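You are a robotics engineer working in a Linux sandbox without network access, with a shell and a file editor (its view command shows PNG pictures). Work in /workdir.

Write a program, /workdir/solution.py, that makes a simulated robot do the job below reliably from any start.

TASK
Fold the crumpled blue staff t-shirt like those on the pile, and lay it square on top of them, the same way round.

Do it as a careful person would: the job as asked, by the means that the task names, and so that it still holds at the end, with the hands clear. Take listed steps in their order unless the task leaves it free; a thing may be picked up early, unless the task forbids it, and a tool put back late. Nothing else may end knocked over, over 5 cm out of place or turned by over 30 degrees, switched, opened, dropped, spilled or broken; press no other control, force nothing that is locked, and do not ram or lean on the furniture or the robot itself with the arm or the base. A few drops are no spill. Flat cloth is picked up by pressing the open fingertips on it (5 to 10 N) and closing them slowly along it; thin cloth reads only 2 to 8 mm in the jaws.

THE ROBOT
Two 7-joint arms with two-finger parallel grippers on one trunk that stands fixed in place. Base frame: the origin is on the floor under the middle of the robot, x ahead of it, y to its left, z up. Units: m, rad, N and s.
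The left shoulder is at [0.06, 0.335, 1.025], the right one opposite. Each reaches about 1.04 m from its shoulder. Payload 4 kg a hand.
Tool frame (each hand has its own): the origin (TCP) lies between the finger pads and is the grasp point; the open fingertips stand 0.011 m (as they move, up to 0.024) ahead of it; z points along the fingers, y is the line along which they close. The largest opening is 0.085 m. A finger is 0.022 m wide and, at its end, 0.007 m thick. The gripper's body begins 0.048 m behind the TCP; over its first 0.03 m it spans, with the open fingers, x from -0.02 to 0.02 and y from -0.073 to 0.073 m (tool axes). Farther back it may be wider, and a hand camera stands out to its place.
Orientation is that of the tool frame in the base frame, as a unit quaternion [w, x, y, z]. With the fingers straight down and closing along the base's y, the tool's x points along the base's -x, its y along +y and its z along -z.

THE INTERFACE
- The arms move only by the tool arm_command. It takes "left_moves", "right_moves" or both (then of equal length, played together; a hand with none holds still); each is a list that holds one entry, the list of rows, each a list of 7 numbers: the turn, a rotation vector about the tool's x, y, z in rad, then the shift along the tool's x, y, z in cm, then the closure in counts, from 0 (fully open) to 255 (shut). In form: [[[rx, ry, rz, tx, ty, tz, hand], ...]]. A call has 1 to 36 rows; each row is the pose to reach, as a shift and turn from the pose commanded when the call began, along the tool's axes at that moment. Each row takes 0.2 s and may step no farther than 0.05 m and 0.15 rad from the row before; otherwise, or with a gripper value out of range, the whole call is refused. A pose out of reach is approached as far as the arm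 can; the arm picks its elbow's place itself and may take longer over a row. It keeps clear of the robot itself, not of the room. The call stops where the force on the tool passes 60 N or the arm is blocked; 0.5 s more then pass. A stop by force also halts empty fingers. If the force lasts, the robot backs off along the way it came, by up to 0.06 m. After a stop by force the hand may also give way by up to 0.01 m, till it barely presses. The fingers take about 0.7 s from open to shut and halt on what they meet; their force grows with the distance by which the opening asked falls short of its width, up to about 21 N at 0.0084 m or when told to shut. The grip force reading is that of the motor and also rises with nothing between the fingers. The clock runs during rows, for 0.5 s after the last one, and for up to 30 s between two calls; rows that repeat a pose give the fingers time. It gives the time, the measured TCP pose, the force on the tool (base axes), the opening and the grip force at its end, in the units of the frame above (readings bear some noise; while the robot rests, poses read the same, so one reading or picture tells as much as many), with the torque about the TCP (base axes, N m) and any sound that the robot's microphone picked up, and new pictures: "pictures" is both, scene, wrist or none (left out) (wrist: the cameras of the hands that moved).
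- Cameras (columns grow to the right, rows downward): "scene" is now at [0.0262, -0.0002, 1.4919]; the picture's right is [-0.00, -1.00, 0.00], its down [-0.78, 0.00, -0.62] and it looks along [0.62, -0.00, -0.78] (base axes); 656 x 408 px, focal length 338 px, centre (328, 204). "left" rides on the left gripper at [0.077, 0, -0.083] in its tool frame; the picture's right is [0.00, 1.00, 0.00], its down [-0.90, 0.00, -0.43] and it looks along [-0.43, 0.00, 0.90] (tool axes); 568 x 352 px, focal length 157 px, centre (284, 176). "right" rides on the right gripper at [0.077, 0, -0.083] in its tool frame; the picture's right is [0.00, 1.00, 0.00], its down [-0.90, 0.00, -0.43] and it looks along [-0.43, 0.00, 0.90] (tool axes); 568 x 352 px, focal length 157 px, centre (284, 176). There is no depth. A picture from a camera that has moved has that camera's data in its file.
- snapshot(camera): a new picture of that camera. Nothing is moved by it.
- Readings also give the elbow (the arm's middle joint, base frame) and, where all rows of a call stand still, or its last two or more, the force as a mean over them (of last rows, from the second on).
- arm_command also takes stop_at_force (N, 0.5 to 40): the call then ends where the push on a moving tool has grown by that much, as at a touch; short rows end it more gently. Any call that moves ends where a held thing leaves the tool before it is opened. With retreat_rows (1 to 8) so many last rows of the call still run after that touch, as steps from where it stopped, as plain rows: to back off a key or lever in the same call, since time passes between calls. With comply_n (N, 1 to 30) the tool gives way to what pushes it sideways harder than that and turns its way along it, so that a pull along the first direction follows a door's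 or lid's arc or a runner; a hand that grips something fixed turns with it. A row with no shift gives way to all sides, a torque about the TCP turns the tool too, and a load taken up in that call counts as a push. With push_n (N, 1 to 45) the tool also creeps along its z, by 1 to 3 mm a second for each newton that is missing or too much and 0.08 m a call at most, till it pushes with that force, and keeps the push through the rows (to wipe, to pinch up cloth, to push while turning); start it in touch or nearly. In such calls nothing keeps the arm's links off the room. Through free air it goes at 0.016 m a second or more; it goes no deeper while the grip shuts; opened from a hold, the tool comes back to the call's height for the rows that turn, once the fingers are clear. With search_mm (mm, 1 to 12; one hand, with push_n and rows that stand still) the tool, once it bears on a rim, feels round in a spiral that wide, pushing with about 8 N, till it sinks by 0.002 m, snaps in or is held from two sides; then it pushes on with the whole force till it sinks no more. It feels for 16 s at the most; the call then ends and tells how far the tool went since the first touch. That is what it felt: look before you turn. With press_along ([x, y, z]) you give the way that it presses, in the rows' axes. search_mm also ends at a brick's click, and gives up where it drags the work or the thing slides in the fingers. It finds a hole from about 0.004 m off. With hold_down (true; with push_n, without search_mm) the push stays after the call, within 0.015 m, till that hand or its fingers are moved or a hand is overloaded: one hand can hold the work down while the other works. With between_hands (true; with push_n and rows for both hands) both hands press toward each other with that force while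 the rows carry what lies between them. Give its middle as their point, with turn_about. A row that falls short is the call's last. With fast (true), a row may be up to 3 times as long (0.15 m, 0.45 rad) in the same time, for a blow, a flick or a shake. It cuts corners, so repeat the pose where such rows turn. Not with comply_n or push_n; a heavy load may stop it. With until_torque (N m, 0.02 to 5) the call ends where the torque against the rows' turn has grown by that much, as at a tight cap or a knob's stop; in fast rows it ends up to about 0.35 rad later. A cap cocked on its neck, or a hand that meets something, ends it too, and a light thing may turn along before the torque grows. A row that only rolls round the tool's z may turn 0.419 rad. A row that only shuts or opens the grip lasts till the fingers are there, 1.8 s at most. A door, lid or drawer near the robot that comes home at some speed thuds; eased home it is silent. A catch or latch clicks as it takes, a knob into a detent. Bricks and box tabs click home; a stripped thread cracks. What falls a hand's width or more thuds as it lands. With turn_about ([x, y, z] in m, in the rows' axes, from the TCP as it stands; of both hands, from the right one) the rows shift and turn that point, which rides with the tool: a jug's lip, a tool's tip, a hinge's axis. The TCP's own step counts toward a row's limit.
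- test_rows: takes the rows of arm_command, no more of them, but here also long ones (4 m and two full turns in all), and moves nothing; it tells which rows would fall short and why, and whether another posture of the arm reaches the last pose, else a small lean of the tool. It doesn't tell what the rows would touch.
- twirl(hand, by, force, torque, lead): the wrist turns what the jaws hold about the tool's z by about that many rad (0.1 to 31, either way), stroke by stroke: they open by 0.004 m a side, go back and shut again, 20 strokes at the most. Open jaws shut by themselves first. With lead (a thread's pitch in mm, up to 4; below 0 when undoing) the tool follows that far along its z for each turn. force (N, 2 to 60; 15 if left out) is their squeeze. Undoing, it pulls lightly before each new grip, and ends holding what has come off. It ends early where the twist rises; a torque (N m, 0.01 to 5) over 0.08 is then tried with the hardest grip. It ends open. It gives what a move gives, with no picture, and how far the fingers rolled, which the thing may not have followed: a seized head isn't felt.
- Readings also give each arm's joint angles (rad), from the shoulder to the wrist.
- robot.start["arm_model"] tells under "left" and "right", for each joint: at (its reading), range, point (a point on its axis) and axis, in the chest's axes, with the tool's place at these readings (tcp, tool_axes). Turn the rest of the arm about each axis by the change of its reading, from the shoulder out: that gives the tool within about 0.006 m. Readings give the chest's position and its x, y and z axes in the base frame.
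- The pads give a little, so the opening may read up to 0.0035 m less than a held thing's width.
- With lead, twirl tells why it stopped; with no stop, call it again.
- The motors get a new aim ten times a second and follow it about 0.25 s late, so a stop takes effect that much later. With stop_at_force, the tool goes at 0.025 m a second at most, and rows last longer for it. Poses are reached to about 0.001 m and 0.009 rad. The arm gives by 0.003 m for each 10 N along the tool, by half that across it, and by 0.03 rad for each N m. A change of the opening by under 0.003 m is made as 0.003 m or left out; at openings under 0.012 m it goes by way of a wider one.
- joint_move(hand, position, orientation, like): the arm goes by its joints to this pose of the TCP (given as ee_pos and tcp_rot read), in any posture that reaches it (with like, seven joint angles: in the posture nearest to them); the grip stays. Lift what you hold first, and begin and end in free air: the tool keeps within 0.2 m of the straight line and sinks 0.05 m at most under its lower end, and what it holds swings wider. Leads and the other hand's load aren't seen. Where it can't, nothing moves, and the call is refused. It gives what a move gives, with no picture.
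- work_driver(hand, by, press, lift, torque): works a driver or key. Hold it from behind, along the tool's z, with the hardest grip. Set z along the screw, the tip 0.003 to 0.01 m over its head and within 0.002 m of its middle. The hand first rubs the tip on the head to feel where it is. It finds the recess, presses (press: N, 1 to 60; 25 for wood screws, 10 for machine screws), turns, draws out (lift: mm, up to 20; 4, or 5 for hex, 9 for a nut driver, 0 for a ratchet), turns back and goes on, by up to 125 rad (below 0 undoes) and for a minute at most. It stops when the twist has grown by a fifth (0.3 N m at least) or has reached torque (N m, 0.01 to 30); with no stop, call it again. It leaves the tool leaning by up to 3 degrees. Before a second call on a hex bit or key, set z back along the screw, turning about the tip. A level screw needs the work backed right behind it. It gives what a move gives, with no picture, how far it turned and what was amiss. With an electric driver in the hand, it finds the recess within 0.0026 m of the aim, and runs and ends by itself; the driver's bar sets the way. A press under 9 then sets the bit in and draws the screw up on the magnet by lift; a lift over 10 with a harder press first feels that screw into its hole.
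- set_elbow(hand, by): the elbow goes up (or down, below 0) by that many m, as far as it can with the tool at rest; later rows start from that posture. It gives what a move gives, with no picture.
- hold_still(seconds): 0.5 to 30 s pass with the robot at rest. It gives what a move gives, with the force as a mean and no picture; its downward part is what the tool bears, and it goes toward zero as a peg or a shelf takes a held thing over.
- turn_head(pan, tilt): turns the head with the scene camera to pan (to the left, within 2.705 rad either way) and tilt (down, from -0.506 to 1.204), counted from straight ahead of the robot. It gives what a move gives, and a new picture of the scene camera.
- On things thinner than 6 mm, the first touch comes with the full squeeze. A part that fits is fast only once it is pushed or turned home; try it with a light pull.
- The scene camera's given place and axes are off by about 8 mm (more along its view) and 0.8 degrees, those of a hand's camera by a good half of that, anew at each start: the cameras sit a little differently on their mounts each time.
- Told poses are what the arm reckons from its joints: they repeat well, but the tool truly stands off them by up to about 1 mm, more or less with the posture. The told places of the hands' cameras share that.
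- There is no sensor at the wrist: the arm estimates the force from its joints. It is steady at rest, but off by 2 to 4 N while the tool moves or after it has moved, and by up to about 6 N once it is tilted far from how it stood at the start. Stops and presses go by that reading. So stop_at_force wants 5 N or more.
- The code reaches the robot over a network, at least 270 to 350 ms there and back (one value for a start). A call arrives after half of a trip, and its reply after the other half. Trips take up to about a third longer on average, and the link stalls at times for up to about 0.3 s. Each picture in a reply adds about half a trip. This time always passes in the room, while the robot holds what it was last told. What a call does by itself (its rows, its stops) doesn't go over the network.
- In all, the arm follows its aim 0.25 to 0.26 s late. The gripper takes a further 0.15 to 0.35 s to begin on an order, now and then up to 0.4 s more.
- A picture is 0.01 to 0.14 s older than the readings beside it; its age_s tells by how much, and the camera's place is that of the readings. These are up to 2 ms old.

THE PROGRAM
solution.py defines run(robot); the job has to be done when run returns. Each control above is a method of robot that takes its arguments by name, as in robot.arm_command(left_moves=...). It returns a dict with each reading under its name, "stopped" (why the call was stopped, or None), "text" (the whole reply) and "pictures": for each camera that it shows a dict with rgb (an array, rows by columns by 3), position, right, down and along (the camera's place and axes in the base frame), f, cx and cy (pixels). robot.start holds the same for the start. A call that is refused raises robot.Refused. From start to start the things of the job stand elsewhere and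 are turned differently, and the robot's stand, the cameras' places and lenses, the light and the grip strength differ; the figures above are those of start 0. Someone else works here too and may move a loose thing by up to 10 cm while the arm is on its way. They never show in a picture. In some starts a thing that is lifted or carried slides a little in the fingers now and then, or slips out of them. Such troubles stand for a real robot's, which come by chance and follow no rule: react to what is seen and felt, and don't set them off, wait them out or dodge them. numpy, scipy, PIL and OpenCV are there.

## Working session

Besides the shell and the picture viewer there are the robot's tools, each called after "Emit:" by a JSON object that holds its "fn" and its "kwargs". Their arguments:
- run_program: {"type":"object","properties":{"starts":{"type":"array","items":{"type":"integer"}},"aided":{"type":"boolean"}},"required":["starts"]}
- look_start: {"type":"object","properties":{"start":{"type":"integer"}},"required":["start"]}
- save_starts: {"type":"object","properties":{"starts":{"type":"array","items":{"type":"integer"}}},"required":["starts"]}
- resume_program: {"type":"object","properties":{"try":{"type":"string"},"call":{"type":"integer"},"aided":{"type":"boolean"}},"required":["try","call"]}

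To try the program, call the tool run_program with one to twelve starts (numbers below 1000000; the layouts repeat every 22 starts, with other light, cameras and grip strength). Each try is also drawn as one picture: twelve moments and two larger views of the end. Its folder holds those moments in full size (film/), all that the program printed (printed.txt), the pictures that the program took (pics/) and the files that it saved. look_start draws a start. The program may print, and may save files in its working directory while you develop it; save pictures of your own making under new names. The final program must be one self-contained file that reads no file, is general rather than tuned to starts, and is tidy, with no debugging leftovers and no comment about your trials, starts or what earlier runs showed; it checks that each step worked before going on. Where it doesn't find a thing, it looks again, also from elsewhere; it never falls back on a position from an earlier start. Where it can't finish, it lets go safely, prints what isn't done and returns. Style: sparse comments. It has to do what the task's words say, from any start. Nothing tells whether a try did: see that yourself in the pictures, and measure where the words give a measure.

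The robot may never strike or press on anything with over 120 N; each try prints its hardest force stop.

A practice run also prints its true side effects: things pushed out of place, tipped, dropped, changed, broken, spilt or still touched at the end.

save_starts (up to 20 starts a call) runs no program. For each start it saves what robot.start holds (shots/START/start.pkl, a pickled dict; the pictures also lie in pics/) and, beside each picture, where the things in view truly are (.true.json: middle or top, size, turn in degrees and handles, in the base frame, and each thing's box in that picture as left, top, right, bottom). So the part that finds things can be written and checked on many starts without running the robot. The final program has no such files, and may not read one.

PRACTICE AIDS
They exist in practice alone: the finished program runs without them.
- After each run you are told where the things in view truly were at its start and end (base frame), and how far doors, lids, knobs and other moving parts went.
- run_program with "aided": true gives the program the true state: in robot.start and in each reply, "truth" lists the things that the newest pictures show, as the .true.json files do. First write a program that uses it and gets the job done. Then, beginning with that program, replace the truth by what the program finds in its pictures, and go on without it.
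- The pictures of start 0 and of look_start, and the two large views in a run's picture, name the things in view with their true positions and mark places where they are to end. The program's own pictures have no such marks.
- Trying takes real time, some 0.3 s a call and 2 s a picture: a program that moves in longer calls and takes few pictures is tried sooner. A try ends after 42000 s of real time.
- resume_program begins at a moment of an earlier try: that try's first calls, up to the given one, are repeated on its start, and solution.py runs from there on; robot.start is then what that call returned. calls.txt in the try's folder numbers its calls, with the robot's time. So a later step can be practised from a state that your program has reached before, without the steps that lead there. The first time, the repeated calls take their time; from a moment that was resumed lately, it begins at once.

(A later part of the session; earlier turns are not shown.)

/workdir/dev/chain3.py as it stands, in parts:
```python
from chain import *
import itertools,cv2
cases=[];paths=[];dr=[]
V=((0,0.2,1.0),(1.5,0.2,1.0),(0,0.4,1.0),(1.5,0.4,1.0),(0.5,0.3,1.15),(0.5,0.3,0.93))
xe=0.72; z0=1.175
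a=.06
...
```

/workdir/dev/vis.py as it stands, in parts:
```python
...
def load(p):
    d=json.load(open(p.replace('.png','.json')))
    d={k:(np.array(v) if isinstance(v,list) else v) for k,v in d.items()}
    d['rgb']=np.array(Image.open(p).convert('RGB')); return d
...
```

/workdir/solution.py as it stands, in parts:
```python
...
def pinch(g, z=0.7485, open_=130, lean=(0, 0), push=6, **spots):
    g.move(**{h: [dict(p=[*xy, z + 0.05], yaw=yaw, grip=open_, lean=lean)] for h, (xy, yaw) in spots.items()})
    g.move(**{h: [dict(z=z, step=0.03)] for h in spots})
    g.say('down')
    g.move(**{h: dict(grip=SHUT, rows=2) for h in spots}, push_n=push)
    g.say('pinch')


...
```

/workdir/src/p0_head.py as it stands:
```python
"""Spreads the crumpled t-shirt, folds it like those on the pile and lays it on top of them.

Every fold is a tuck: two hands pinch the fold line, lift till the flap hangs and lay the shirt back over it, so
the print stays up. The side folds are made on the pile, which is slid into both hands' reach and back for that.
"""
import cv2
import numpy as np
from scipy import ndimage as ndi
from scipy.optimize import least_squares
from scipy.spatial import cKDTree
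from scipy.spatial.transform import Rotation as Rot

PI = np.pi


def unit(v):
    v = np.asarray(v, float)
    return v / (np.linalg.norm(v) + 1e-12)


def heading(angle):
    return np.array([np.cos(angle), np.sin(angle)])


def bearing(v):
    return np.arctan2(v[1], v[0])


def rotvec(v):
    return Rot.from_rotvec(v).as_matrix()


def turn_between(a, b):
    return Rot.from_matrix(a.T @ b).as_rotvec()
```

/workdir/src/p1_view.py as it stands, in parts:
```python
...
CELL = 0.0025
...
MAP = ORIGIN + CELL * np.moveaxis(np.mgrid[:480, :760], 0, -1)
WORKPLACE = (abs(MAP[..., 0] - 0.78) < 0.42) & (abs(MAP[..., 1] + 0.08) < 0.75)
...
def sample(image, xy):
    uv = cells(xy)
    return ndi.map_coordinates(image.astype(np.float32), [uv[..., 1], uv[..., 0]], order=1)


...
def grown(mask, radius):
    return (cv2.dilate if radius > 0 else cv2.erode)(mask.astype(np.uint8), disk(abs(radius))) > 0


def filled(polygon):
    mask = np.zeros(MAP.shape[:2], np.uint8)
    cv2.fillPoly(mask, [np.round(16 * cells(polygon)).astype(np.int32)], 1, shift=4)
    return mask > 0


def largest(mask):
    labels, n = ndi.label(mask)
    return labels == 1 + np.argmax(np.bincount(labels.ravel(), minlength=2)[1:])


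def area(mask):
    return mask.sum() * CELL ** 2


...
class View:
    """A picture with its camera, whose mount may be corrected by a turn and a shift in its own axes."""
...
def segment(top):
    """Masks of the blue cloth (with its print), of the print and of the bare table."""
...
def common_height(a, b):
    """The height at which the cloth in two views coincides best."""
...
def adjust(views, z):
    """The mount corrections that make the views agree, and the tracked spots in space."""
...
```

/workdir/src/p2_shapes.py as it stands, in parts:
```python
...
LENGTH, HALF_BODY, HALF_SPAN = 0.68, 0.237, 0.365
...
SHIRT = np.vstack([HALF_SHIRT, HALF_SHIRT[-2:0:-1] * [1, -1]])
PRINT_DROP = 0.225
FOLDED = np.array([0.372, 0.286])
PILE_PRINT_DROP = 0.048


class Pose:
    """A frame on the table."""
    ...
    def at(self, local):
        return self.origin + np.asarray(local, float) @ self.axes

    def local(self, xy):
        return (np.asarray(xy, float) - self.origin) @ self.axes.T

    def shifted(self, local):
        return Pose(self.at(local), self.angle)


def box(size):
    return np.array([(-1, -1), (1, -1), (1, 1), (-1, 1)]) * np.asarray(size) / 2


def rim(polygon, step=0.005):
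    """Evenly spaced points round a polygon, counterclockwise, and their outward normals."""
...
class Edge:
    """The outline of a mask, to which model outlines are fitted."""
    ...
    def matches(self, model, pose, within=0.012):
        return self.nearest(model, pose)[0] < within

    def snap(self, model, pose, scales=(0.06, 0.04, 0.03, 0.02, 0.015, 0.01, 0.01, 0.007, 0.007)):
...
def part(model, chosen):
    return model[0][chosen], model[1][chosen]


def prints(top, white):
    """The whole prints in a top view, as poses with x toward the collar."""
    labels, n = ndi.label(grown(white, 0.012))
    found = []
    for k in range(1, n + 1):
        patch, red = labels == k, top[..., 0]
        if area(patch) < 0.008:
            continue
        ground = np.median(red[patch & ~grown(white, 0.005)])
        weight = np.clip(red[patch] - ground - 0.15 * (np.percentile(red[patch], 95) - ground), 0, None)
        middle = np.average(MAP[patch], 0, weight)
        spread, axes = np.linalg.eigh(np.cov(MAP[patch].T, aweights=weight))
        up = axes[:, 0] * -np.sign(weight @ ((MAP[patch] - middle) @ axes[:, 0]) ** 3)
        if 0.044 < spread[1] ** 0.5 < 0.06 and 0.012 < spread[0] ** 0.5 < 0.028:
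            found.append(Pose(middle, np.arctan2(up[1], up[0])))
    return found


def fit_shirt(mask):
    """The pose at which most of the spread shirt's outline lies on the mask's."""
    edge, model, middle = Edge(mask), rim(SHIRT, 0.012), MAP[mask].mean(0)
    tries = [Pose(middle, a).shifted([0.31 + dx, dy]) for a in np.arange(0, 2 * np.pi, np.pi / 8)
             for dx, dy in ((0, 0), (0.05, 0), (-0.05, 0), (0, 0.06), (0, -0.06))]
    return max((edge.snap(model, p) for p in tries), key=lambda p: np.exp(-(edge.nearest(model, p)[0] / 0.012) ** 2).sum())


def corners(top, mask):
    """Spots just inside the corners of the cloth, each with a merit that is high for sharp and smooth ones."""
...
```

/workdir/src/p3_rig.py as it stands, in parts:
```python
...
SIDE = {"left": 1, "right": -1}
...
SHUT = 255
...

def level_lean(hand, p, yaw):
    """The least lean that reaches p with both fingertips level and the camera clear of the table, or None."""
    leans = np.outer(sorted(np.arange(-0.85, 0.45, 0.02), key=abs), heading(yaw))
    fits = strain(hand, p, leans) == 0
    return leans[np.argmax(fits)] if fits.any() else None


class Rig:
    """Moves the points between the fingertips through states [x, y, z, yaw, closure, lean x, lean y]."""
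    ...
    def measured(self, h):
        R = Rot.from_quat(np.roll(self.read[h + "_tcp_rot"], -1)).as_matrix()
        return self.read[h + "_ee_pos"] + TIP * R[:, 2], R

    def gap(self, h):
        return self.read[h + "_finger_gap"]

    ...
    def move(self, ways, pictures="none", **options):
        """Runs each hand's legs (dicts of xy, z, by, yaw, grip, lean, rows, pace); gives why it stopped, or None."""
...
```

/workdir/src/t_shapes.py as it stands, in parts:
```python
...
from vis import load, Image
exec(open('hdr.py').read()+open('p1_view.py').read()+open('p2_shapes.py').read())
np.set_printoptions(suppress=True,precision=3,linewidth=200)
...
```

```bash
cd /workdir/src; python3 - <<'EOF'
s=open('p2_shapes.py').read()
s=s.replace("PRINT_DROP = 0.225\n","PRINT_DROP = 0.221\n").replace("FOLDED = np.array([0.372, 0.286])\nPILE_PRINT_DROP = 0.048\n","FOLDED = np.array([0.372, 0.286])\nPILE_PRINT_DROP = 0.048\n")
s=s.replace("found.append(Pose(middle, np.arctan2(up[1], up[0])))","found.append(Pose(middle, bearing(up) - PRINT_SKEW))")
s=s.replace("PILE_PRINT_DROP = 0.048\n","PILE_PRINT_DROP = 0.048\nPRINT_SKEW = 0.015\n")
s=s.replace("np.pi","PI")
s=s.replace("""        self.origin, self.angle = np.asarray(origin, float), (angle + PI) % (2 * PI) - PI
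        self.axes = np.array([[np.cos(angle), np.sin(angle)], [-np.sin(angle), np.cos(angle)]])""","""        self.origin, self.angle = np.asarray(origin, float), wrapped(angle)
        self.axes = np.array([heading(angle), heading(angle + PI / 2)])""")
open('p2_shapes.py','w').write(s)
s=open('p0_head.py').read()
s=s.replace("def rotvec","def wrapped(angle):\n    return (angle + PI) % (2 * PI) - PI\n\n\ndef rotvec")
open('p0_head.py','w').write(s)
EOF
cat > p4_job.py <<'EOF'


# ---------------------------------------------------------------- seeing the workplace

PARK = {"left": (0.48, 0.62), "right": (0.42, -0.68)}
PANS = (-0.05, -0.4, 0.3)


class Mishap(Exception):
    """A step went wrong, so that the shirt has to be spread anew."""


class Moved(Exception):
    """Something no longer lies where it was seen."""


class Watcher(Rig):
    """Knows the table and the pile, and looks at the shirt."""

    def look(self, first=None):
        """Takes the hands out of sight, after the given legs, and reads a new picture."""
        first = first or {h: [dict(z=max(self.at[h][2], self.table + 0.14))] for h in HANDS}
        self.move({h: first[h] + [dict(xy=PARK[h], z=1.05, lean=(0, 0))] for h in HANDS}, "scene")
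        self.see(self.read["pictures"]["scene"])

    def see(self, picture):
        self.view = View("scene", picture, self.mounts["scene"])
        self.top = self.view.top(self.table + 0.005)
        self.cloth, self.white, self.bare = segment(self.top)

    def search(self, find, what):
        """What find gives for the present picture, else for pictures with the head turned."""
        found = find()
        for pan in PANS[1:] + PANS[:1] if found is None else ():
            self.see(self.robot.turn_head(pan=pan, tilt=0.9)["pictures"]["scene"])
            found = find()
            if found is not None:
                break
        if found is None:
            raise Mishap(what + " is not to be seen")
        return found

    def differs(self, picture):
        """Whether a picture, in which the arms may hide things, shows cloth where the clear one has none."""
        cloth = segment(View("scene", picture, self.mounts["scene"]).top(self.table + 0.005))[0]
        return area(grown(cloth & WORKPLACE & self.bare & ~grown(self.cloth, 0.01), -0.003)) > 0.001

    def survey(self):
        """Matches the cameras to each other and finds the table and the pile."""
        for _ in range(3):
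            before, views = self.robot.turn_head(pan=PANS[0], tilt=0.9)["pictures"]["scene"], []
            for yaw in (0, PI):
                self.move({h: [dict(xy=xy, z=1.04, yaw=SIDE[h] * yaw, grip=0)]
                           for h, xy in zip(HANDS, ((0.64, 0.16), (0.66, -0.42)))}, "wrist")
                views += [View(h, self.read["pictures"][h]) for h in HANDS]
            self.move({h: [dict(xy=PARK[h], z=1.05, yaw=SIDE[h] * PI / 2)] for h in HANDS}, "scene")
            views.append(View("scene", self.read["pictures"]["scene"]))
            spots, self.mounts = adjust(views, common_height(views[-1], views[1]))
            self.table = np.percentile(spots[:, 2], 10) - 0.003
            self.see(views[-1].picture)
            if not self.differs(before):
                break
        self.feel_table()
        self.see(views[-1].picture)
        self.find_edges(View("left", views[0].picture, self.mounts["left"]))
        self.print_z = self.table + 0.035
        self.find_pile()
        on_print = (abs(self.pile.local(spots[:, :2]) + [PILE_PRINT_DROP, 0]) < [0.05, 0.1]).all(1)
        if on_print.sum() >= 4:
            self.print_z = np.median(spots[on_print, 2])
        self.pile_top = self.table + 0.039

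    def feel_table(self):
        room = np.minimum(ndi.distance_transform_edt(self.bare & WORKPLACE) * CELL, 0.06)
        spot = MAP.reshape(-1, 2)[np.argmax(room - 0.1 * np.linalg.norm(MAP - (0.68, 0.35), axis=2))]
        self.move({"left": [dict(xy=spot, z=self.table + 0.12, grip=SHUT), dict(z=self.table + 0.035, pace=0.03)]})
        if self.move({"left": [dict(z=self.table - 0.03, pace=0.005)]}, stop_at_force=6):
            self.table = self.measured("left")[0][2] - 0.007

    def find_edges(self, above):
        """The table's near and left edges. Its near face, which the head sees, is hidden from above."""
        table = largest(grown(grown(self.bare | self.cloth, 0.01), -0.01))
        cloth, _, bare = segment(above.top(self.table))
        middle = table & (abs(MAP[..., 0] - 0.78) < 0.15)
        self.left_edge = np.median(np.where(middle, MAP[..., 1], -1).max(1)[middle.any(1)])
        middle = largest(table & grown(grown(bare | cloth, 0.01), -0.01)) & (abs(MAP[..., 1] - 0.15) < 0.25)
        self.near_edge = np.median(np.where(middle, MAP[..., 0], 2).min(0)[middle.any(0)])

    def marks(self, z):
        top = self.view.top(z)
        cloth, white, _ = segment(top)
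        return prints(top, white & WORKPLACE), cloth

    def find_pile(self):
        def find():
            marks, cloth = self.marks(self.print_z)
            piles = [m.shifted([PILE_PRINT_DROP, 0]) for m in marks]
            beside = [sample(cloth, p.at(rim(box(FOLDED + 0.09))[0])).mean() for p in piles]
            return piles[np.argmin(beside)] if piles and min(beside) < 0.35 else None
        self.pile = self.search(find, "the pile")

    def pile_cover(self):
        """What the pile hides in the top view."""
        foot, eye = self.pile.at(box(FOLDED + 0.01)), self.view.position
        top = eye[:2] + (foot - eye[:2]) * (eye[2] - self.table) / (eye[2] - self.pile_top)
        return filled(cv2.convexHull(np.vstack([foot, top]).astype(np.float32))[:, 0])

    def shirt(self):
        def find():
            mask = largest(self.cloth & WORKPLACE & ~self.pile_cover())
            return mask if area(mask) > 0.01 else None
        return self.search(find, "the shirt")

    def mark(self, z, near):
        """The shirt's print at height z, within a hand's breadth or two of a place."""
        def find():
            marks = [m for m in self.marks(z)[0] if np.linalg.norm(m.origin - near) < 0.14]
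            return min(marks, key=lambda m: np.linalg.norm(m.origin - near), default=None)
        return self.search(find, "the shirt's print").shifted([0, 0.004])

    def on_table(self, spot):
        clear = (abs(self.pile.local(spot)) > FOLDED / 2 + 0.045).any()
        return clear and spot[0] > self.near_edge + 0.022 and spot[1] < self.left_edge - 0.022


# ---------------------------------------------------------------- handling cloth

# By number of layers: closure to begin with, push (N) and least opening of a good pinch.
PINCH = {1: (130, 6, 0.0015), 2: (80, 10, 0.0052)}
HELD = 0.001


class Handler(Watcher):
    """Pinches, lifts and lays cloth. A line is a pose whose x runs from the right hand to the left one."""

    def grab(self, spots, yaws, z, layers=1):
        opening, push, least = PINCH[layers]
        close = len(spots) == 2 and np.linalg.norm(spots["left"] - spots["right"]) < 0.3
        leans = {h: level_lean(h, np.r_[spots[h], z + 0.01], yaws[h], 0.3 * close) for h in spots}
        if any(lean is None for lean in leans.values()):
            raise Mishap("the cloth is out of reach")
        self.move({h: [dict(xy=spots[h], z=z + 0.1, yaw=yaws[h], lean=leans[h], grip=opening)] for h in spots}, "scene")
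        if self.differs(self.read["pictures"]["scene"]):
            raise Moved
        hands = list(spots)
        for again in range(3):
            self.move({h: [dict(z=z + 0.012 + 0.008 * np.linalg.norm(leans[h]), pace=0.03)] for h in hands})
            self.move({h: [dict(grip=SHUT, rows=2)] for h in hands}, push_n=push + 2 * again)
            hands = [h for h in hands if self.gap(h) < least]
            if not hands:
                return
            self.move({h: [dict(by=(0, 0, 0.004), grip=opening), dict(z=z + 0.04, grip=opening - 25 * (again + 1))] for h in hands})
        raise Mishap("the cloth could not be pinched")

    def holds(self, h):
        return self.at[h][4] == SHUT and self.gap(h) > HELD

    def carry(self, ways):
        why = self.move(ways)
        if why or not all(map(self.holds, ways)):
            raise Mishap(why or "the shirt slipped from the fingers")

    def line(self):
        """The line between the hands, and half their spacing."""
        left, right = (self.at[h][:2] for h in HANDS)
        return Pose((left + right) / 2, bearing(left - right)), np.linalg.norm(left - right) / 2

    def lift(self, goal, y, z, leans=None):
        """Raises the cloth and turns it, till the hands are at the goal line's y."""
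        (now, half), z0 = self.line(), self.at["left"][2] + 0.025
        turn, end = wrapped(goal.angle - now.angle), goal.at([0, y])
        ways = {h: [dict(by=(0, 0, 0.025))] for h in HANDS}
        for h in HANDS:
            lean = self.at[h][5:]
            for f in (1 / 3, 2 / 3, 1):
                line = Pose(now.origin + f * (end - now.origin), now.angle + f * turn)
                ways[h].append(dict(xy=line.at([SIDE[h] * half, 0]), z=z0 + f * (z - z0), yaw=self.at[h][3] + f * turn,
                                    lean=lean + f * ((leans or {}).get(h, 0) - lean) if leans is not None else lean))
        self.carry(ways)

    def stretch(self, most):
        along = np.r_[self.line()[0].axes[0], 0]
        self.move({h: [dict(by=SIDE[h] * most * along, pace=0.005)] for h in HANDS}, stop_at_force=5)
        if not all(map(self.holds, HANDS)):
            raise Mishap("the shirt slipped from the fingers")

    def lay(self, goal, path, leans=None):
        """Draws the hanging cloth through points (y, z) of the goal line, lets go and looks."""
        half = self.line()[1] - 0.002
        ways = {h: [dict(xy=goal.at([SIDE[h] * half, y]), z=z) for y, z in path] for h in HANDS}
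        for h in HANDS:
            ways[h][-1]["pace"] = 0.03
            if h in (leans or {}):
                ways[h][-2]["lean"] = leans[h]
        self.carry(ways)
        onward = np.sign(path[-1][0] - path[-2][0])
        self.look({h: [dict(grip=130), dict(by=np.r_[[0.01 * SIDE[h], 0.025 * onward] @ goal.axes, 0.012]), dict(by=(0, 0, 0.1))]
                   for h in HANDS})

    def free_span(self):
        """The stretch of table left of the pile."""
        return self.pile.at(box(FOLDED))[:, 1].max(), self.left_edge

    def drag_out(self, h):
        """Lays what one hand holds out in a row across the table."""
        right, left = self.free_span()
        start, end = (right + 0.14, left - 0.12) if h == "left" else (min(left - 0.12, 0.33), right + 0.12)
        x = self.near_edge + 0.2
        self.move({h: [dict(by=(0, 0, 0.03)), dict(xy=(x, start), z=self.table + 0.58, yaw=SIDE[h] * PI, lean=(0, 0)),
                       dict(xy=(x, end), z=self.table + 0.05)]})
        self.move({h: [dict(grip=60), dict(by=(0, 0.03 * SIDE[h], 0.02)), dict(by=(0, 0, 0.1))]})

    def slide_pile(self, goal):
        """Pushes the pile sideways by its lower edge, with the open fingertips."""
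        way = self.pile.local(goal)[1]
        toward = np.sign(way) * self.pile.axes[1]
        touch = self.pile.origin - toward * (FOLDED[1] / 2 + 0.011)
        self.move({"right": [dict(xy=touch - 0.04 * toward, z=self.pile_top + 0.08, yaw=self.pile.angle - PI / 2, grip=0,
                                  lean=0.4 * toward * (way < 0))]}, "scene")
        if self.differs(self.read["pictures"]["scene"]):
            raise Moved
        if not self.move({"right": [dict(z=self.table + 0.03, pace=0.02), dict(z=self.table + 0.006, pace=0.01)]}):
            self.move({"right": [dict(xy=touch + abs(way) * toward, pace=0.02)]})
        self.look({"left": [{}, {}], "right": [dict(by=np.r_[-0.025 * toward, 0.005]), dict(z=self.pile_top + 0.1)]})


# ---------------------------------------------------------------- the job

CROSS_FOLD = 0.323
SIDE_FOLD = 0.134
FROM_FOLD = (0.025, 0.285)
OVERRUN = 0.03
BOTH_REACH = -0.255


class Job(Handler):

    def insist(self, step):
        """Runs a step, and again after a new look if something was moved meanwhile."""
        for _ in range(4):
            try:
                return step()
            except Moved:
                self.look()
        raise Mishap("things keep moving")

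    def spread(self):
        """Lifts and lays the shirt till it lies flat, print up, across the table; gives its pose."""
        self.tried = []
        for _ in range(9):
            pose = self.insist(self.spread_once)
            if pose:
                return pose
        raise Mishap("the shirt would not lie flat")

    def spread_once(self):
        self.find_pile()
        mask = self.shirt()
        pose, edge = fit_shirt(mask), Edge(mask)
        face_up = area(self.white & mask) > 0.0015
        if face_up and self.lies_flat(pose, edge, mask) and self.cross_spots(pose):
            return pose
        middle, z = np.mean(self.free_span()), self.table
        side = self.side_spots(pose, edge, mask) if area(mask) > 0.2 else None
        hold = side or self.corner_spots(mask)
        try:
            self.grab(*hold, z)
        except Mishap:
            self.tried += [(spot,) for h, spot in hold[0].items() if not self.holds(h)]
            return self.recover()
        if len(hold[0]) == 1:
            return self.recover()
        if side:
            middle += 0.03 * np.sign(pose.local(hold[0]["right"])[0] - pose.local(hold[0]["left"])[0])
        if side and face_up and pose.local(self.line()[0].origin)[1] * np.sin(pose.angle) > 0:
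            goal = Pose((self.near_edge + 0.05, middle), PI / 2)
            self.lift(goal, -0.45, z + 0.545, {})
            self.stretch(0.04)
            self.lay(goal, [(-0.51, z + 0.53), (-0.495, z + 0.48), (-0.055, z + 0.055), (0, z + 0.016)])
        else:
            run = 0.44 if side else 0.5
            goal = Pose((self.near_edge + run, middle), PI / 2)
            self.lift(goal, run - 0.09, z + 0.53, {})
            self.stretch(0.04 if side else 0.39 - self.line()[1])
            self.lay(goal, [(run + 0.03, z + 0.48), (run + 0.02, z + 0.38), (0.25, z + 0.17), (0.03, z + 0.055), (0, z + 0.025)])
        self.tried = [tuple(goal.at([s * self.last_half, 0]) for s in (1, -1))]

    def lies_flat(self, pose, edge, mask):
        model = rim(SHIRT)
        x, y = model[0].T
        fits = edge.matches(model, pose, 0.016)
        body = filled(pose.at([(-0.11, -0.19), (-0.11, 0.19), (0.015 - LENGTH, 0.19), (0.015 - LENGTH, -0.19)]))
        return (fits[(x > -0.1) & (abs(y) < 0.15)].mean() > 0.7 and fits[(x < 0.005 - LENGTH) & (abs(y) < 0.19)].mean() > 0.85
                and mask[body].mean() > 0.985 and abs(np.cos(pose.angle)) < 0.35)

    def side_spots(self, pose, edge, mask):
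        """Two spots along one side of a shirt that lies roughly open, with their yaws."""
        model, choices, inner = rim(SHIRT), [], grown(mask, -0.008)
        if edge.matches(model, pose, 0.016).mean() < 0.38:
            return None

        def spot(local):
            near = part(model, np.linalg.norm(model[0] - local, axis=1) < 0.17)
            there = edge.snap(near, pose)
            good = edge.matches(near, there).mean() > 0.55 and abs(wrapped(there.angle - pose.angle)) < 0.5
            return there.at(local) if good and sample(inner, [there.at(local)])[0] and self.on_table(there.at(local)) else None

        for s in (1, -1):
            uppers = [(spot((-0.098, 0.222 * s)), 1), (spot((-0.29, 0.218 * s)), 0)]
            lowers = [(spot((0.02 - LENGTH, 0.212 * s)), 0.5), (spot((0.12 - LENGTH, 0.213 * s)), 0)]
            for (a, p), (b, q) in itertools.product(uppers, lowers):
                if a is not None and b is not None and np.linalg.norm(a - b) > 0.25:
                    choices.append((a, b, p + q - (a + b)[0]))
        return self.best_hold(choices)

    def corner_spots(self, mask):
        """Two corners with most of the cloth to one side of them, else one, with their yaws."""
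        found = [(p, merit) for p, merit in corners(self.top, mask) if self.on_table(p)
                 and not any(len(t) == 1 and np.linalg.norm(p - t[0]) < 0.03 for t in self.tried)]
        cloth, choices = MAP[mask][::7], []
        for (a, p), (b, q) in itertools.combinations(found, 2):
            apart = np.linalg.norm(a - b)
            share = (Pose(a, bearing(b - a)).local(cloth)[:, 1] > 0).mean()
            repeat = any(len(t) == 2 and cKDTree(t).query([a, b])[0].max() < 0.1 for t in self.tried)
            if apart > 0.22:
                choices.append((a, b, p + q - 3 * min(share, 1 - share) - 2 * (a + b)[0] - 6 * max(0.32 - apart, 0) - 3 * repeat))
        hold = self.best_hold(choices)
        for p, _ in sorted(found, key=lambda c: -c[1]) if hold is None else ():
            h = HANDS[int(p[1] < 0.05)]
            yaw = self.pinch_yaw(h, p, SIDE[h] * PI / 2)
            if yaw is not None:
                return {h: p}, {h: yaw}
        if hold is None:
            raise Mishap("no corner of the shirt is within reach")
        return hold

    def pinch_yaw(self, h, spot, best):
        """The yaw nearest to the best one with which a hand can pinch at a spot."""
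        yaws = [best + SIDE[h] * off for off in sorted(np.arange(0, 3.2, 0.2), key=lambda off: np.sin(off) + 0.03 * off)]
        return next((yaw for yaw in yaws if -0.3 < SIDE[h] * yaw < 5.2 and level_lean(h, np.r_[spot, self.table + 0.01], yaw) is not None), None)

    def best_hold(self, choices):
        """The best of the pairs (spot, spot, merit) that the hands can take without crossing."""
        for a, b, _ in sorted(choices, key=lambda c: -c[2]):
            for spots in (dict(zip(HANDS, pair)) for pair in sorted([(a, b), (b, a)], key=lambda pair: -pair[0][1])):
                angle = bearing(spots["left"] - spots["right"])
                yaws = {h: self.pinch_yaw(h, spots[h], angle - PI * (h == "right")) for h in HANDS}
                if angle > 0 and None not in yaws.values():
                    return spots, yaws
        return None

    def cross_spots(self, pose):
        """Where the hands take the cross fold: the left one on the far side."""
        near, far = sorted((pose.at([CROSS_FOLD - LENGTH, s * 0.198]) for s in (1, -1)), key=lambda p: p[0])
        angle = bearing(far - near)
        spots, yaws = {"left": far, "right": near}, {"left": angle + PI, "right": angle - PI}
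        good = all(self.on_table(spots[h]) and level_lean(h, np.r_[spots[h], self.table + 0.01], yaws[h]) is not None for h in HANDS)
        return (spots, yaws) if good else None

    def fold_across(self, pose):
        """Tucks the hem's half under the collar's half."""
        self.grab(*self.cross_spots(pose), self.table)
        way, z = np.sign(pose.angle), self.table
        goal = Pose((self.near_edge + 0.225, -0.01 if way > 0 else 0.38), 0)
        self.lift(goal, way * 0.47, z + 0.385, {})
        self.stretch(0.02)
        self.lay(goal, [(way * y, z + h) for y, h in ((0.47, 0.37), (0.33, 0.295), (0.05, 0.045), (0, 0.016))])
        self.expected = goal.at([0, way * 0.12])

    def fetch_pile(self):
        for _ in range(3):
            self.find_pile()
            if abs(self.pile.origin[1] - BOTH_REACH) < 0.02:
                return
            home = self.home or self.pile
            self.slide_pile((self.pile.origin[0], BOTH_REACH))
            self.home = home
        raise Mishap("the pile would not slide")

    def take_side(self, mark, across, z, far_hand):
        """Pinches both layers of the cross-folded shirt on a line along it."""
        near_hand = HANDS[far_hand == "left"]
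        spots = {h: mark.at([d - self.fold_drop, across]) for h, d in zip((near_hand, far_hand), FROM_FOLD)}
        self.grab(spots, {h: SIDE[h] * ((SIDE[h] * (mark.angle + PI)) % (2 * PI)) for h in HANDS}, z, 2)

    def measure_fold(self):
        """The print of the cross-folded shirt; notes how far below it the fold lies."""
        mark = self.mark(self.table + 0.005, self.expected)
        depth = np.arange(0.05, 0.25, 0.001)
        inside = sample(self.shirt(), mark.at(np.stack(np.meshgrid(-depth, np.linspace(-0.1, 0.1, 9)), -1)))
        self.fold_drop = depth[0] + 0.001 * np.median(inside.sum(1))
        if abs(PRINT_DROP + self.fold_drop - (LENGTH - CROSS_FOLD)) > 0.03:
            raise Mishap("the cross fold is out of place")
        return mark

    def turn_collar_away(self):
        """Lifts the shirt by its left side, which smooths the right one, and lays it as the pile lies."""
        mark = self.measure_fold()
        if mark.angle < 0:
            return
        self.take_side(mark, SIDE_FOLD, self.table, "left")
        goal, z = Pose((self.near_edge + 0.18, 0.33), 0), self.table
        self.lift(goal, -0.47, z + 0.52, {"right": np.array([0.3, 0.3])})
        self.stretch(0.012)
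        self.lay(goal, [(-0.47, z + 0.49), (-0.055, z + 0.06), (0, z + 0.02)], {"right": (0.3, 0)})
        self.expected = goal.at([-0.02, -0.11])

    def lay_on_pile(self):
        """Lifts the shirt by its right fold line and lays it on the pile, with the right side under it."""
        mark = self.measure_fold()
        self.take_side(mark, -SIDE_FOLD, self.table, "right")
        fold = -(PRINT_DROP + self.fold_drop) / 2
        goal, z = Pose(self.pile.at([fold + np.mean(FROM_FOLD), OVERRUN - SIDE_FOLD - 0.006]), self.pile.angle + PI), self.pile_top
        self.lift(goal, -0.48, z + 0.48, {"left": np.array([0.3, -0.3])})
        self.stretch(0.012)
        self.covered = True
        self.lay(goal, [(-0.47, z + 0.45), (-0.055, z + 0.06), (0, z + 0.022)], {"left": (0.3, -0.4)})
        self.expected = self.pile.at([fold + self.fold_drop, 0])

    def fold_left_side(self):
        mark = self.mark(self.pile_top + 0.006, self.expected)
        across = min(SIDE_FOLD, FOLDED[1] / 2 - 0.033 - self.pile.local(mark.origin)[1])
        self.take_side(mark, across, self.pile_top, "right")
        goal, z = Pose(mark.at([np.mean(FROM_FOLD) - self.fold_drop, across]), mark.angle + PI), self.pile_top
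        self.lift(goal, 0.2, z + 0.23, {"left": np.array([0.3, -0.4])})
        self.stretch(0.012)
        self.lay(goal, [(0.2, z + 0.21), (0.04, z + 0.055), (-0.025, z + 0.022)], {"left": (0.3, 0)})

    def return_pile(self):
        for _ in range(3):
            if self.home is None or abs(self.pile.local(self.home.origin)[1]) < 0.012:
                return
            if self.covered:
                before = self.mark(self.pile_top + 0.008, self.pile.origin)
            self.slide_pile(self.home.origin)
            if self.covered:
                after = self.mark(self.pile_top + 0.008, self.home.origin)
                self.pile = Pose(after.at(before.local(self.pile.origin)), self.pile.angle + after.angle - before.angle)
            else:
                self.find_pile()

    def recover(self):
        """Puts down what is still held, clear of the pile."""
        keep = next((h for h in HANDS if self.holds(h)), None)
        self.move({h: [dict(grip=60), dict(z=max(self.at[h][2], self.pile_top + 0.1)), dict(xy=PARK[h], z=1.05, lean=(0, 0))]
                   for h in HANDS if h != keep})
        if keep:
            self.drag_out(keep)
        self.look()

    def fold(self):
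        self.fold_across(self.spread())
        for step in (self.fetch_pile, self.turn_collar_away, self.lay_on_pile, self.fold_left_side, self.return_pile):
            self.insist(step)


def run(robot):
    job = Job(robot)
    job.home, job.covered = None, False
    job.survey()
    job.look()
    job.fold()
EOF
python3 - <<'EOF'
s=open('p0_head.py').read()
s=s.replace("import cv2\n","import itertools\n\nimport cv2\n"); open('p0_head.py','w').write(s)
s=open('p3_rig.py').read()
s=s.replace('''def level_lean(hand, p, yaw):
    """The least lean that reaches p with both fingertips level and the camera clear of the table, or None."""
    leans = np.outer(sorted(np.arange(-0.85, 0.45, 0.02), key=abs), heading(yaw))''','''def level_lean(hand, p, yaw, ahead=0):
    """A lean that reaches p with both fingertips level and the camera clear of the table, or None."""
    leans = np.outer(sorted(np.arange(-0.85, 0.45, 0.02), key=lambda a: abs(a - ahead * np.cos(yaw))), heading(yaw))''')
open('p3_rig.py','w').write(s)
s=open('p4_job.py').read()
s=s.replace("        half = self.line()[1] - 0.002\n","        half = self.last_half = self.line()[1] - 0.002\n")
open('p4_job.py','w').write(s)
EOF
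cat > dev_tail.py <<'EOF'


# ================= DEV
import time as _time, pickle as _pickle
np.set_printoptions(suppress=True, precision=3, linewidth=220)
_T0 = _time.time()
DEV_PICS = True
def _truth(self, piles=False):
    s = ''
    for t in self.read.get('truth', []):
        if 'staff' in t['name']:
            s += '\n      ' + ' '.join(f'{k}={v}'.replace(' ', '') for k, v in t.items() if k not in ('name', 'box', 'centre'))
        elif piles and 'folded' in t['name']:
            s += f"\n      pile {t['centre']} {t['yaw']}"
    return s
_move = Rig.move
def _logged(self, ways, pictures='none', **o):
    import sys
    name = sys._getframe(1).f_code.co_name
    if name == 'carry': name = sys._getframe(2).f_code.co_name
    if DEV_PICS and pictures == 'none' and name in ('stretch', 'lay'): pictures = 'scene'
    why = _move(self, ways, pictures, **o)
    s = f"[{name}] t={self.read['clock']:.1f} real={_time.time() - _T0:.0f} {(why or '')[:90]}"
    for h in ways:
        p = self.measured(h)[0]
        s += f" | {h[0]} {p} e={1000 * np.linalg.norm(p - self.at[h][:3]):.0f} F={np.round(self.read[h + '_force'], 0)} g={1000 * self.gap(h):.1f}"
    txt = self.read.get('text', '')
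    if 'short' in txt[:400] or 'sound' in txt or 'thud' in txt: s += '\n      TEXT ' + ' '.join(l for l in txt.split('\n') if any(w in l for w in ('short', 'sound', 'thud')))[:300]
    print(s + (_truth(self, True) if name in ('look',) else ''), flush=True)
    return why
Rig.move = _logged
def _wrap(name):
    f = getattr(Job, name)
    def g(self, *a, **k):
        r = f(self, *a, **k)
        show = lambda v: (v.origin, round(np.degrees(v.angle), 1)) if isinstance(v, Pose) else v
        print('  ==', name, show(r), {'find_pile': lambda: show(self.pile), 'measure_fold': lambda: self.fold_drop,
              'survey': lambda: (self.table, self.print_z, self.near_edge, self.left_edge)}.get(name, lambda: '')(), flush=True)
        return r
    setattr(Job, name, g)
for _n in ('survey', 'find_pile', 'mark', 'measure_fold', 'lies_flat', 'side_spots', 'corner_spots', 'differs', 'spread'):
    _wrap(_n)
_look = Watcher.look
def _look2(self, *a):
    _look(self, *a)
    keep = {k: v for k, v in self.__dict__.items() if k in ('mounts', 'table', 'print_z', 'pile_top', 'near_edge', 'left_edge', 'pile', 'home', 'covered', 'expected', 'fold_drop', 'tried', 'at', 'aim')}
    keep = {k: (('pose', v.origin, v.angle) if isinstance(v, Pose) else v) for k, v in keep.items()}
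    _pickle.dump(keep, open(f"state_{self.read['clock']:.1f}.pkl", 'wb'))
Watcher.look = _look2
def restore(robot, blob):
    job = Job(robot)
    for k, v in _pickle.loads(blob).items():
        if k in ('at', 'aim'): continue
        setattr(job, k, Pose(*v[1:]) if isinstance(v, tuple) and len(v) == 3 and isinstance(v[0], str) else v)
    return job
EOF
cat > build.sh <<'EOF'
#!/bin/bash
# build.sh [dev [extra.py]]
cd /workdir/src
cat p0_head.py p1_view.py p2_shapes.py p3_rig.py p4_job.py > /workdir/solution.py
[ "$1" = dev ] && cat dev_tail.py $2 >> /workdir/solution.py
python3 -m py_compile /workdir/solution.py
EOF
chmod +x build.sh; ./build.sh dev
cat > t_mock.py <<'EOF'
"""Dry run on saved pictures: checks the code paths and the rows' limits."""
import sys,pickle,os; sys.path.insert(0,'/workdir/dev'); sys.path.insert(0,'/workdir')
from vis import load
from mock import Mock
import numpy as np
os.makedirs('/tmp/mock',exist_ok=True); os.chdir('/tmp/mock')
import solution as S
S.DEV_PICS=False
s=int(sys.argv[1]); R='/workdir/runs/'
class M(Mock):
    def __init__(m,i):
        super().__init__(i); m.w=0; m.scene=load(f'{R}018_start{i}/pics/006_scene.png'); m.next=[R+f+'.png' for f in ('017_start3/pics/014_scene','flat')]; m.r['stopped']=None; m.r.pop('truth')
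    def arm_command(m,**k):
        r=super().arm_command(**k); r['stopped']=None; r['pictures']={'scene':m.scene}
        if k.get('pictures')=='wrist':
            r['pictures']={h:load(f'{R}018_start{s}/pics/00{2+m.w%2}_{h}.png') for h in ('left','right')}; m.w+=1
        return r
    def turn_head(m,**k): return dict(m.r,pictures={'scene':load(f'{R}018_start{s}/pics/001_scene.png')})
m=M(s); job=S.Job(m); job.home,job.covered=None,False
job.survey(); job.tried=[]
if len(sys.argv)>2:
    job.spread_once()
    for f in ('017_start3/pics/014_scene','017_start0/pics/014_scene','006_start0/pics/013_scene','007_start0/pics/027_scene'):
        print('#########',f); m.scene=load(R+f+'.png'); job.see(m.scene); job.tried=[]; job.spread_once()
    S.PINCH[2]=(80,10,0.001)
    job.fold_across(S.Pose([0.71,0.49],np.pi/2)); job.fold_drop=0.135
    job.slide_pile((0.71,-0.255)); job.pile=S.Pose([0.71,-0.255],0.02)
    job.measure_fold=lambda:S.Pose([0.69,0.11],np.pi/2); job.turn_collar_away()
    job.measure_fold=lambda:S.Pose([0.63,0.22],0.02); job.lay_on_pile()
    job.mark=lambda z,n:S.Pose([0.665,-0.255],0.02); job.fold_left_side(); job.slide_pile((0.71,-0.5))
else:
    job.corner_spots(job.shirt())
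EOF
python3 t_mock.py 0 all 2>&1 | cut -c1-210
```

```text
[survey] t=2.5 real=0  | l [0.64 0.16 1.04] e=0 F=[0. 0. 0.] g=85.0 | r [ 0.66 -0.42  1.04] e=0 F=[0. 0. 0.] g=85.0
[survey] t=8.6 real=0  | l [0.64 0.16 1.04] e=0 F=[0. 0. 0.] g=85.0 | r [ 0.66 -0.42  1.04] e=0 F=[0. 0. 0.] g=85.0
[survey] t=12.1 real=0  | l [0.48 0.62 1.05] e=0 F=[0. 0. 0.] g=85.0 | r [ 0.42 -0.68  1.05] e=0 F=[0. 0. 0.] g=85.0
  == differs False 
[feel_table] t=15.4 real=1  | l [0.68  0.37  0.781] e=0 F=[0. 0. 0.] g=4.0
[feel_table] t=18.9 real=1  | l [0.68  0.37  0.716] e=0 F=[0. 0. 0.] g=4.0
  == find_pile None (array([ 0.702, -0.496]), np.float64(1.2))
  == survey None (np.float64(0.7463618519334968), np.float64(0.7717671448562767), np.float64(0.48250000000000004), np.float64(0.5025))
  == find_pile None (array([ 0.71 , -0.503]), np.float64(1.2))
  == corner_spots ({'left': array([0.586, 0.255]), 'right': array([ 0.56 , -0.065])}, {'left': np.float64(1.4882438997930496), 'right': np.float64(-1.6533487537967435)}) 
[grab] t=22.8 real=2  | l [0.586 0.255 0.846] e=0 F=[0. 0. 0.] g=41.7 | r [ 0.56  -0.065  0.846] e=0 F=[0. 0. 0.] g=41.7
  == differs False 
[grab] t=24.3 real=2  | l [0.586 0.255 0.758] e=0 F=[0. 0. 0.] g=41.7 | r [ 0.56  -0.065  0.758] e=0 F=[0. 0. 0.] g=41.7
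[grab] t=25.6 real=2  | l [0.586 0.255 0.758] e=0 F=[0. 0. 0.] g=4.0 | r [ 0.56  -0.065  0.758] e=0 F=[0. 0. 0.] g=4.0
[lift] t=29.1 real=2  | l [0.573 0.234 1.276] e=0 F=[0. 0. 0.] g=4.0 | r [ 0.573 -0.087  1.276] e=0 F=[0. 0. 0.] g=4.0
[stretch] t=40.1 real=2  | l [0.572 0.463 1.276] e=0 F=[0. 0. 0.] g=4.0 | r [ 0.573 -0.317  1.276] e=0 F=[0. 0. 0.] g=4.0
[lay] t=45.4 real=2  | l [0.982 0.461 0.771] e=0 F=[0. 0. 0.] g=4.0 | r [ 0.983 -0.315  0.771] e=0 F=[0. 0. 0.] g=4.0
[look] t=50.7 real=2  | l [0.48 0.62 1.05] e=0 F=[0. 0. 0.] g=41.7 | r [ 0.42 -0.68  1.05] e=0 F=[0. 0. 0.] g=41.7
      corners=[[0.678,-0.258,0.749],[0.667,0.298,0.783],[0.495,0.183,0.751],[0.607,-0.284,0.754]] top_z=0.801 own_corners=[[0.542,-0.045,0.742],[0.545,-0.078,0.742],[0.507,0.159,0.742],[0.59,0.282,0.747]] lies_
######### 017_start3/pics/014_scene
  == find_pile None (array([ 0.713, -0.506]), np.float64(-0.9))
  == side_spots ({'left': array([0.654, 0.349]), 'right': array([ 0.597, -0.206])}, {'left': np.float64(1.4692386619250575), 'right': np.float64(-1.6723539916647356)}) 
[grab] t=54.0 real=2  | l [0.654 0.349 0.846] e=0 F=[0. 0. 0.] g=41.7 | r [ 0.597 -0.206  0.846] e=0 F=[0. 0. 0.] g=41.7
  == differs False 
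[grab] t=55.5 real=2  | l [0.654 0.349 0.758] e=0 F=[0. 0. 0.] g=41.7 | r [ 0.597 -0.206  0.758] e=0 F=[0. 0. 0.] g=41.7
[grab] t=56.8 real=2  | l [0.654 0.349 0.758] e=0 F=[0. 0. 0.] g=4.0 | r [ 0.597 -0.206  0.758] e=0 F=[0. 0. 0.] g=4.0
[lift] t=60.3 real=2  | l [0.573 0.32  1.276] e=0 F=[0. 0. 0.] g=4.0 | r [ 0.573 -0.237  1.276] e=0 F=[0. 0. 0.] g=4.0
[stretch] t=62.8 real=2  | l [0.573 0.36  1.276] e=0 F=[0. 0. 0.] g=4.0 | r [ 0.573 -0.277  1.276] e=0 F=[0. 0. 0.] g=4.0
[lay] t=67.9 real=2  | l [0.922 0.358 0.771] e=0 F=[0. 0. 0.] g=4.0 | r [ 0.922 -0.275  0.771] e=0 F=[0. 0. 0.] g=4.0
[look] t=73.0 real=2  | l [0.48 0.62 1.05] e=0 F=[0. 0. 0.] g=41.7 | r [ 0.42 -0.68  1.05] e=0 F=[0. 0. 0.] g=41.7
      corners=[[0.678,-0.258,0.749],[0.667,0.298,0.783],[0.495,0.183,0.751],[0.607,-0.284,0.754]] top_z=0.801 own_corners=[[0.542,-0.045,0.742],[0.545,-0.078,0.742],[0.507,0.159,0.742],[0.59,0.282,0.747]] lies_
######### 017_start0/pics/014_scene
  == find_pile None (array([ 0.71 , -0.501]), np.float64(0.5))
  == corner_spots ({'left': array([ 0.664, -0.086]), 'right': array([ 1.013, -0.294])}, {'left': np.float64(2.6030460680639225), 'right': np.float64(-3.1385465855258707)}) 
[grab] t=77.3 real=3  | l [ 0.664 -0.086  0.846] e=0 F=[0. 0. 0.] g=41.7 | r [ 1.013 -0.294  0.846] e=0 F=[0. 0. 0.] g=41.7
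  == differs False 
[grab] t=78.8 real=3  | l [ 0.664 -0.086  0.759] e=0 F=[0. 0. 0.] g=41.7 | r [ 1.013 -0.294  0.765] e=0 F=[0. 0. 0.] g=41.7
[grab] t=80.1 real=3  | l [ 0.664 -0.086  0.759] e=0 F=[0. 0. 0.] g=4.0 | r [ 1.013 -0.294  0.765] e=0 F=[0. 0. 0.] g=4.0
[lift] t=84.4 real=3  | l [0.572 0.276 1.276] e=0 F=[0. 0. 0.] g=4.0 | r [ 0.572 -0.13   1.276] e=0 F=[0. 0. 0.] g=4.0
[stretch] t=93.8 real=3  | l [0.572 0.463 1.276] e=0 F=[0. 0. 0.] g=4.0 | r [ 0.572 -0.317  1.276] e=0 F=[0. 0. 0.] g=4.0
[lay] t=99.1 real=3  | l [0.982 0.461 0.771] e=0 F=[0. 0. 0.] g=4.0 | r [ 0.983 -0.315  0.771] e=0 F=[0. 0. 0.] g=4.0
[look] t=104.4 real=3  | l [0.48 0.62 1.05] e=0 F=[0. 0. 0.] g=41.7 | r [ 0.42 -0.68  1.05] e=0 F=[0. 0. 0.] g=41.7
      corners=[[0.678,-0.258,0.749],[0.667,0.298,0.783],[0.495,0.183,0.751],[0.607,-0.284,0.754]] top_z=0.801 own_corners=[[0.542,-0.045,0.742],[0.545,-0.078,0.742],[0.507,0.159,0.742],[0.59,0.282,0.747]] lies_
######### 006_start0/pics/013_scene
  == find_pile None (array([ 0.711, -0.495]), np.float64(-0.0))
  == lies_flat False 
  == side_spots ({'left': array([0.707, 0.387]), 'right': array([ 0.514, -0.058])}, {'left': np.float64(1.1612786596514433), 'right': np.float64(-1.9803139939383498)}) 
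[grab] t=108.9 real=3  | l [0.707 0.387 0.846] e=0 F=[0. 0. 0.] g=41.7 | r [ 0.514 -0.058  0.846] e=0 F=[0. 0. 0.] g=41.7
  == differs False 
[grab] t=110.4 real=3  | l [0.707 0.387 0.758] e=0 F=[0. 0. 0.] g=41.7 | r [ 0.514 -0.058  0.758] e=0 F=[0. 0. 0.] g=41.7
[grab] t=111.7 real=3  | l [0.707 0.387 0.758] e=0 F=[0. 0. 0.] g=4.0 | r [ 0.514 -0.058  0.758] e=0 F=[0. 0. 0.] g=4.0
[lift] t=116.4 real=3  | l [0.983 0.288 1.291] e=0 F=[0. 0. 0.] g=4.0 | r [ 0.982 -0.197  1.291] e=0 F=[0. 0. 0.] g=4.0
[stretch] t=118.9 real=3  | l [0.983 0.328 1.291] e=0 F=[0. 0. 0.] g=4.0 | r [ 0.982 -0.237  1.291] e=0 F=[0. 0. 0.] g=4.0
[lay] t=124.4 real=4  | l [0.533 0.326 0.762] e=0 F=[0. 0. 0.] g=4.0 | r [ 0.532 -0.235  0.762] e=0 F=[0. 0. 0.] g=4.0
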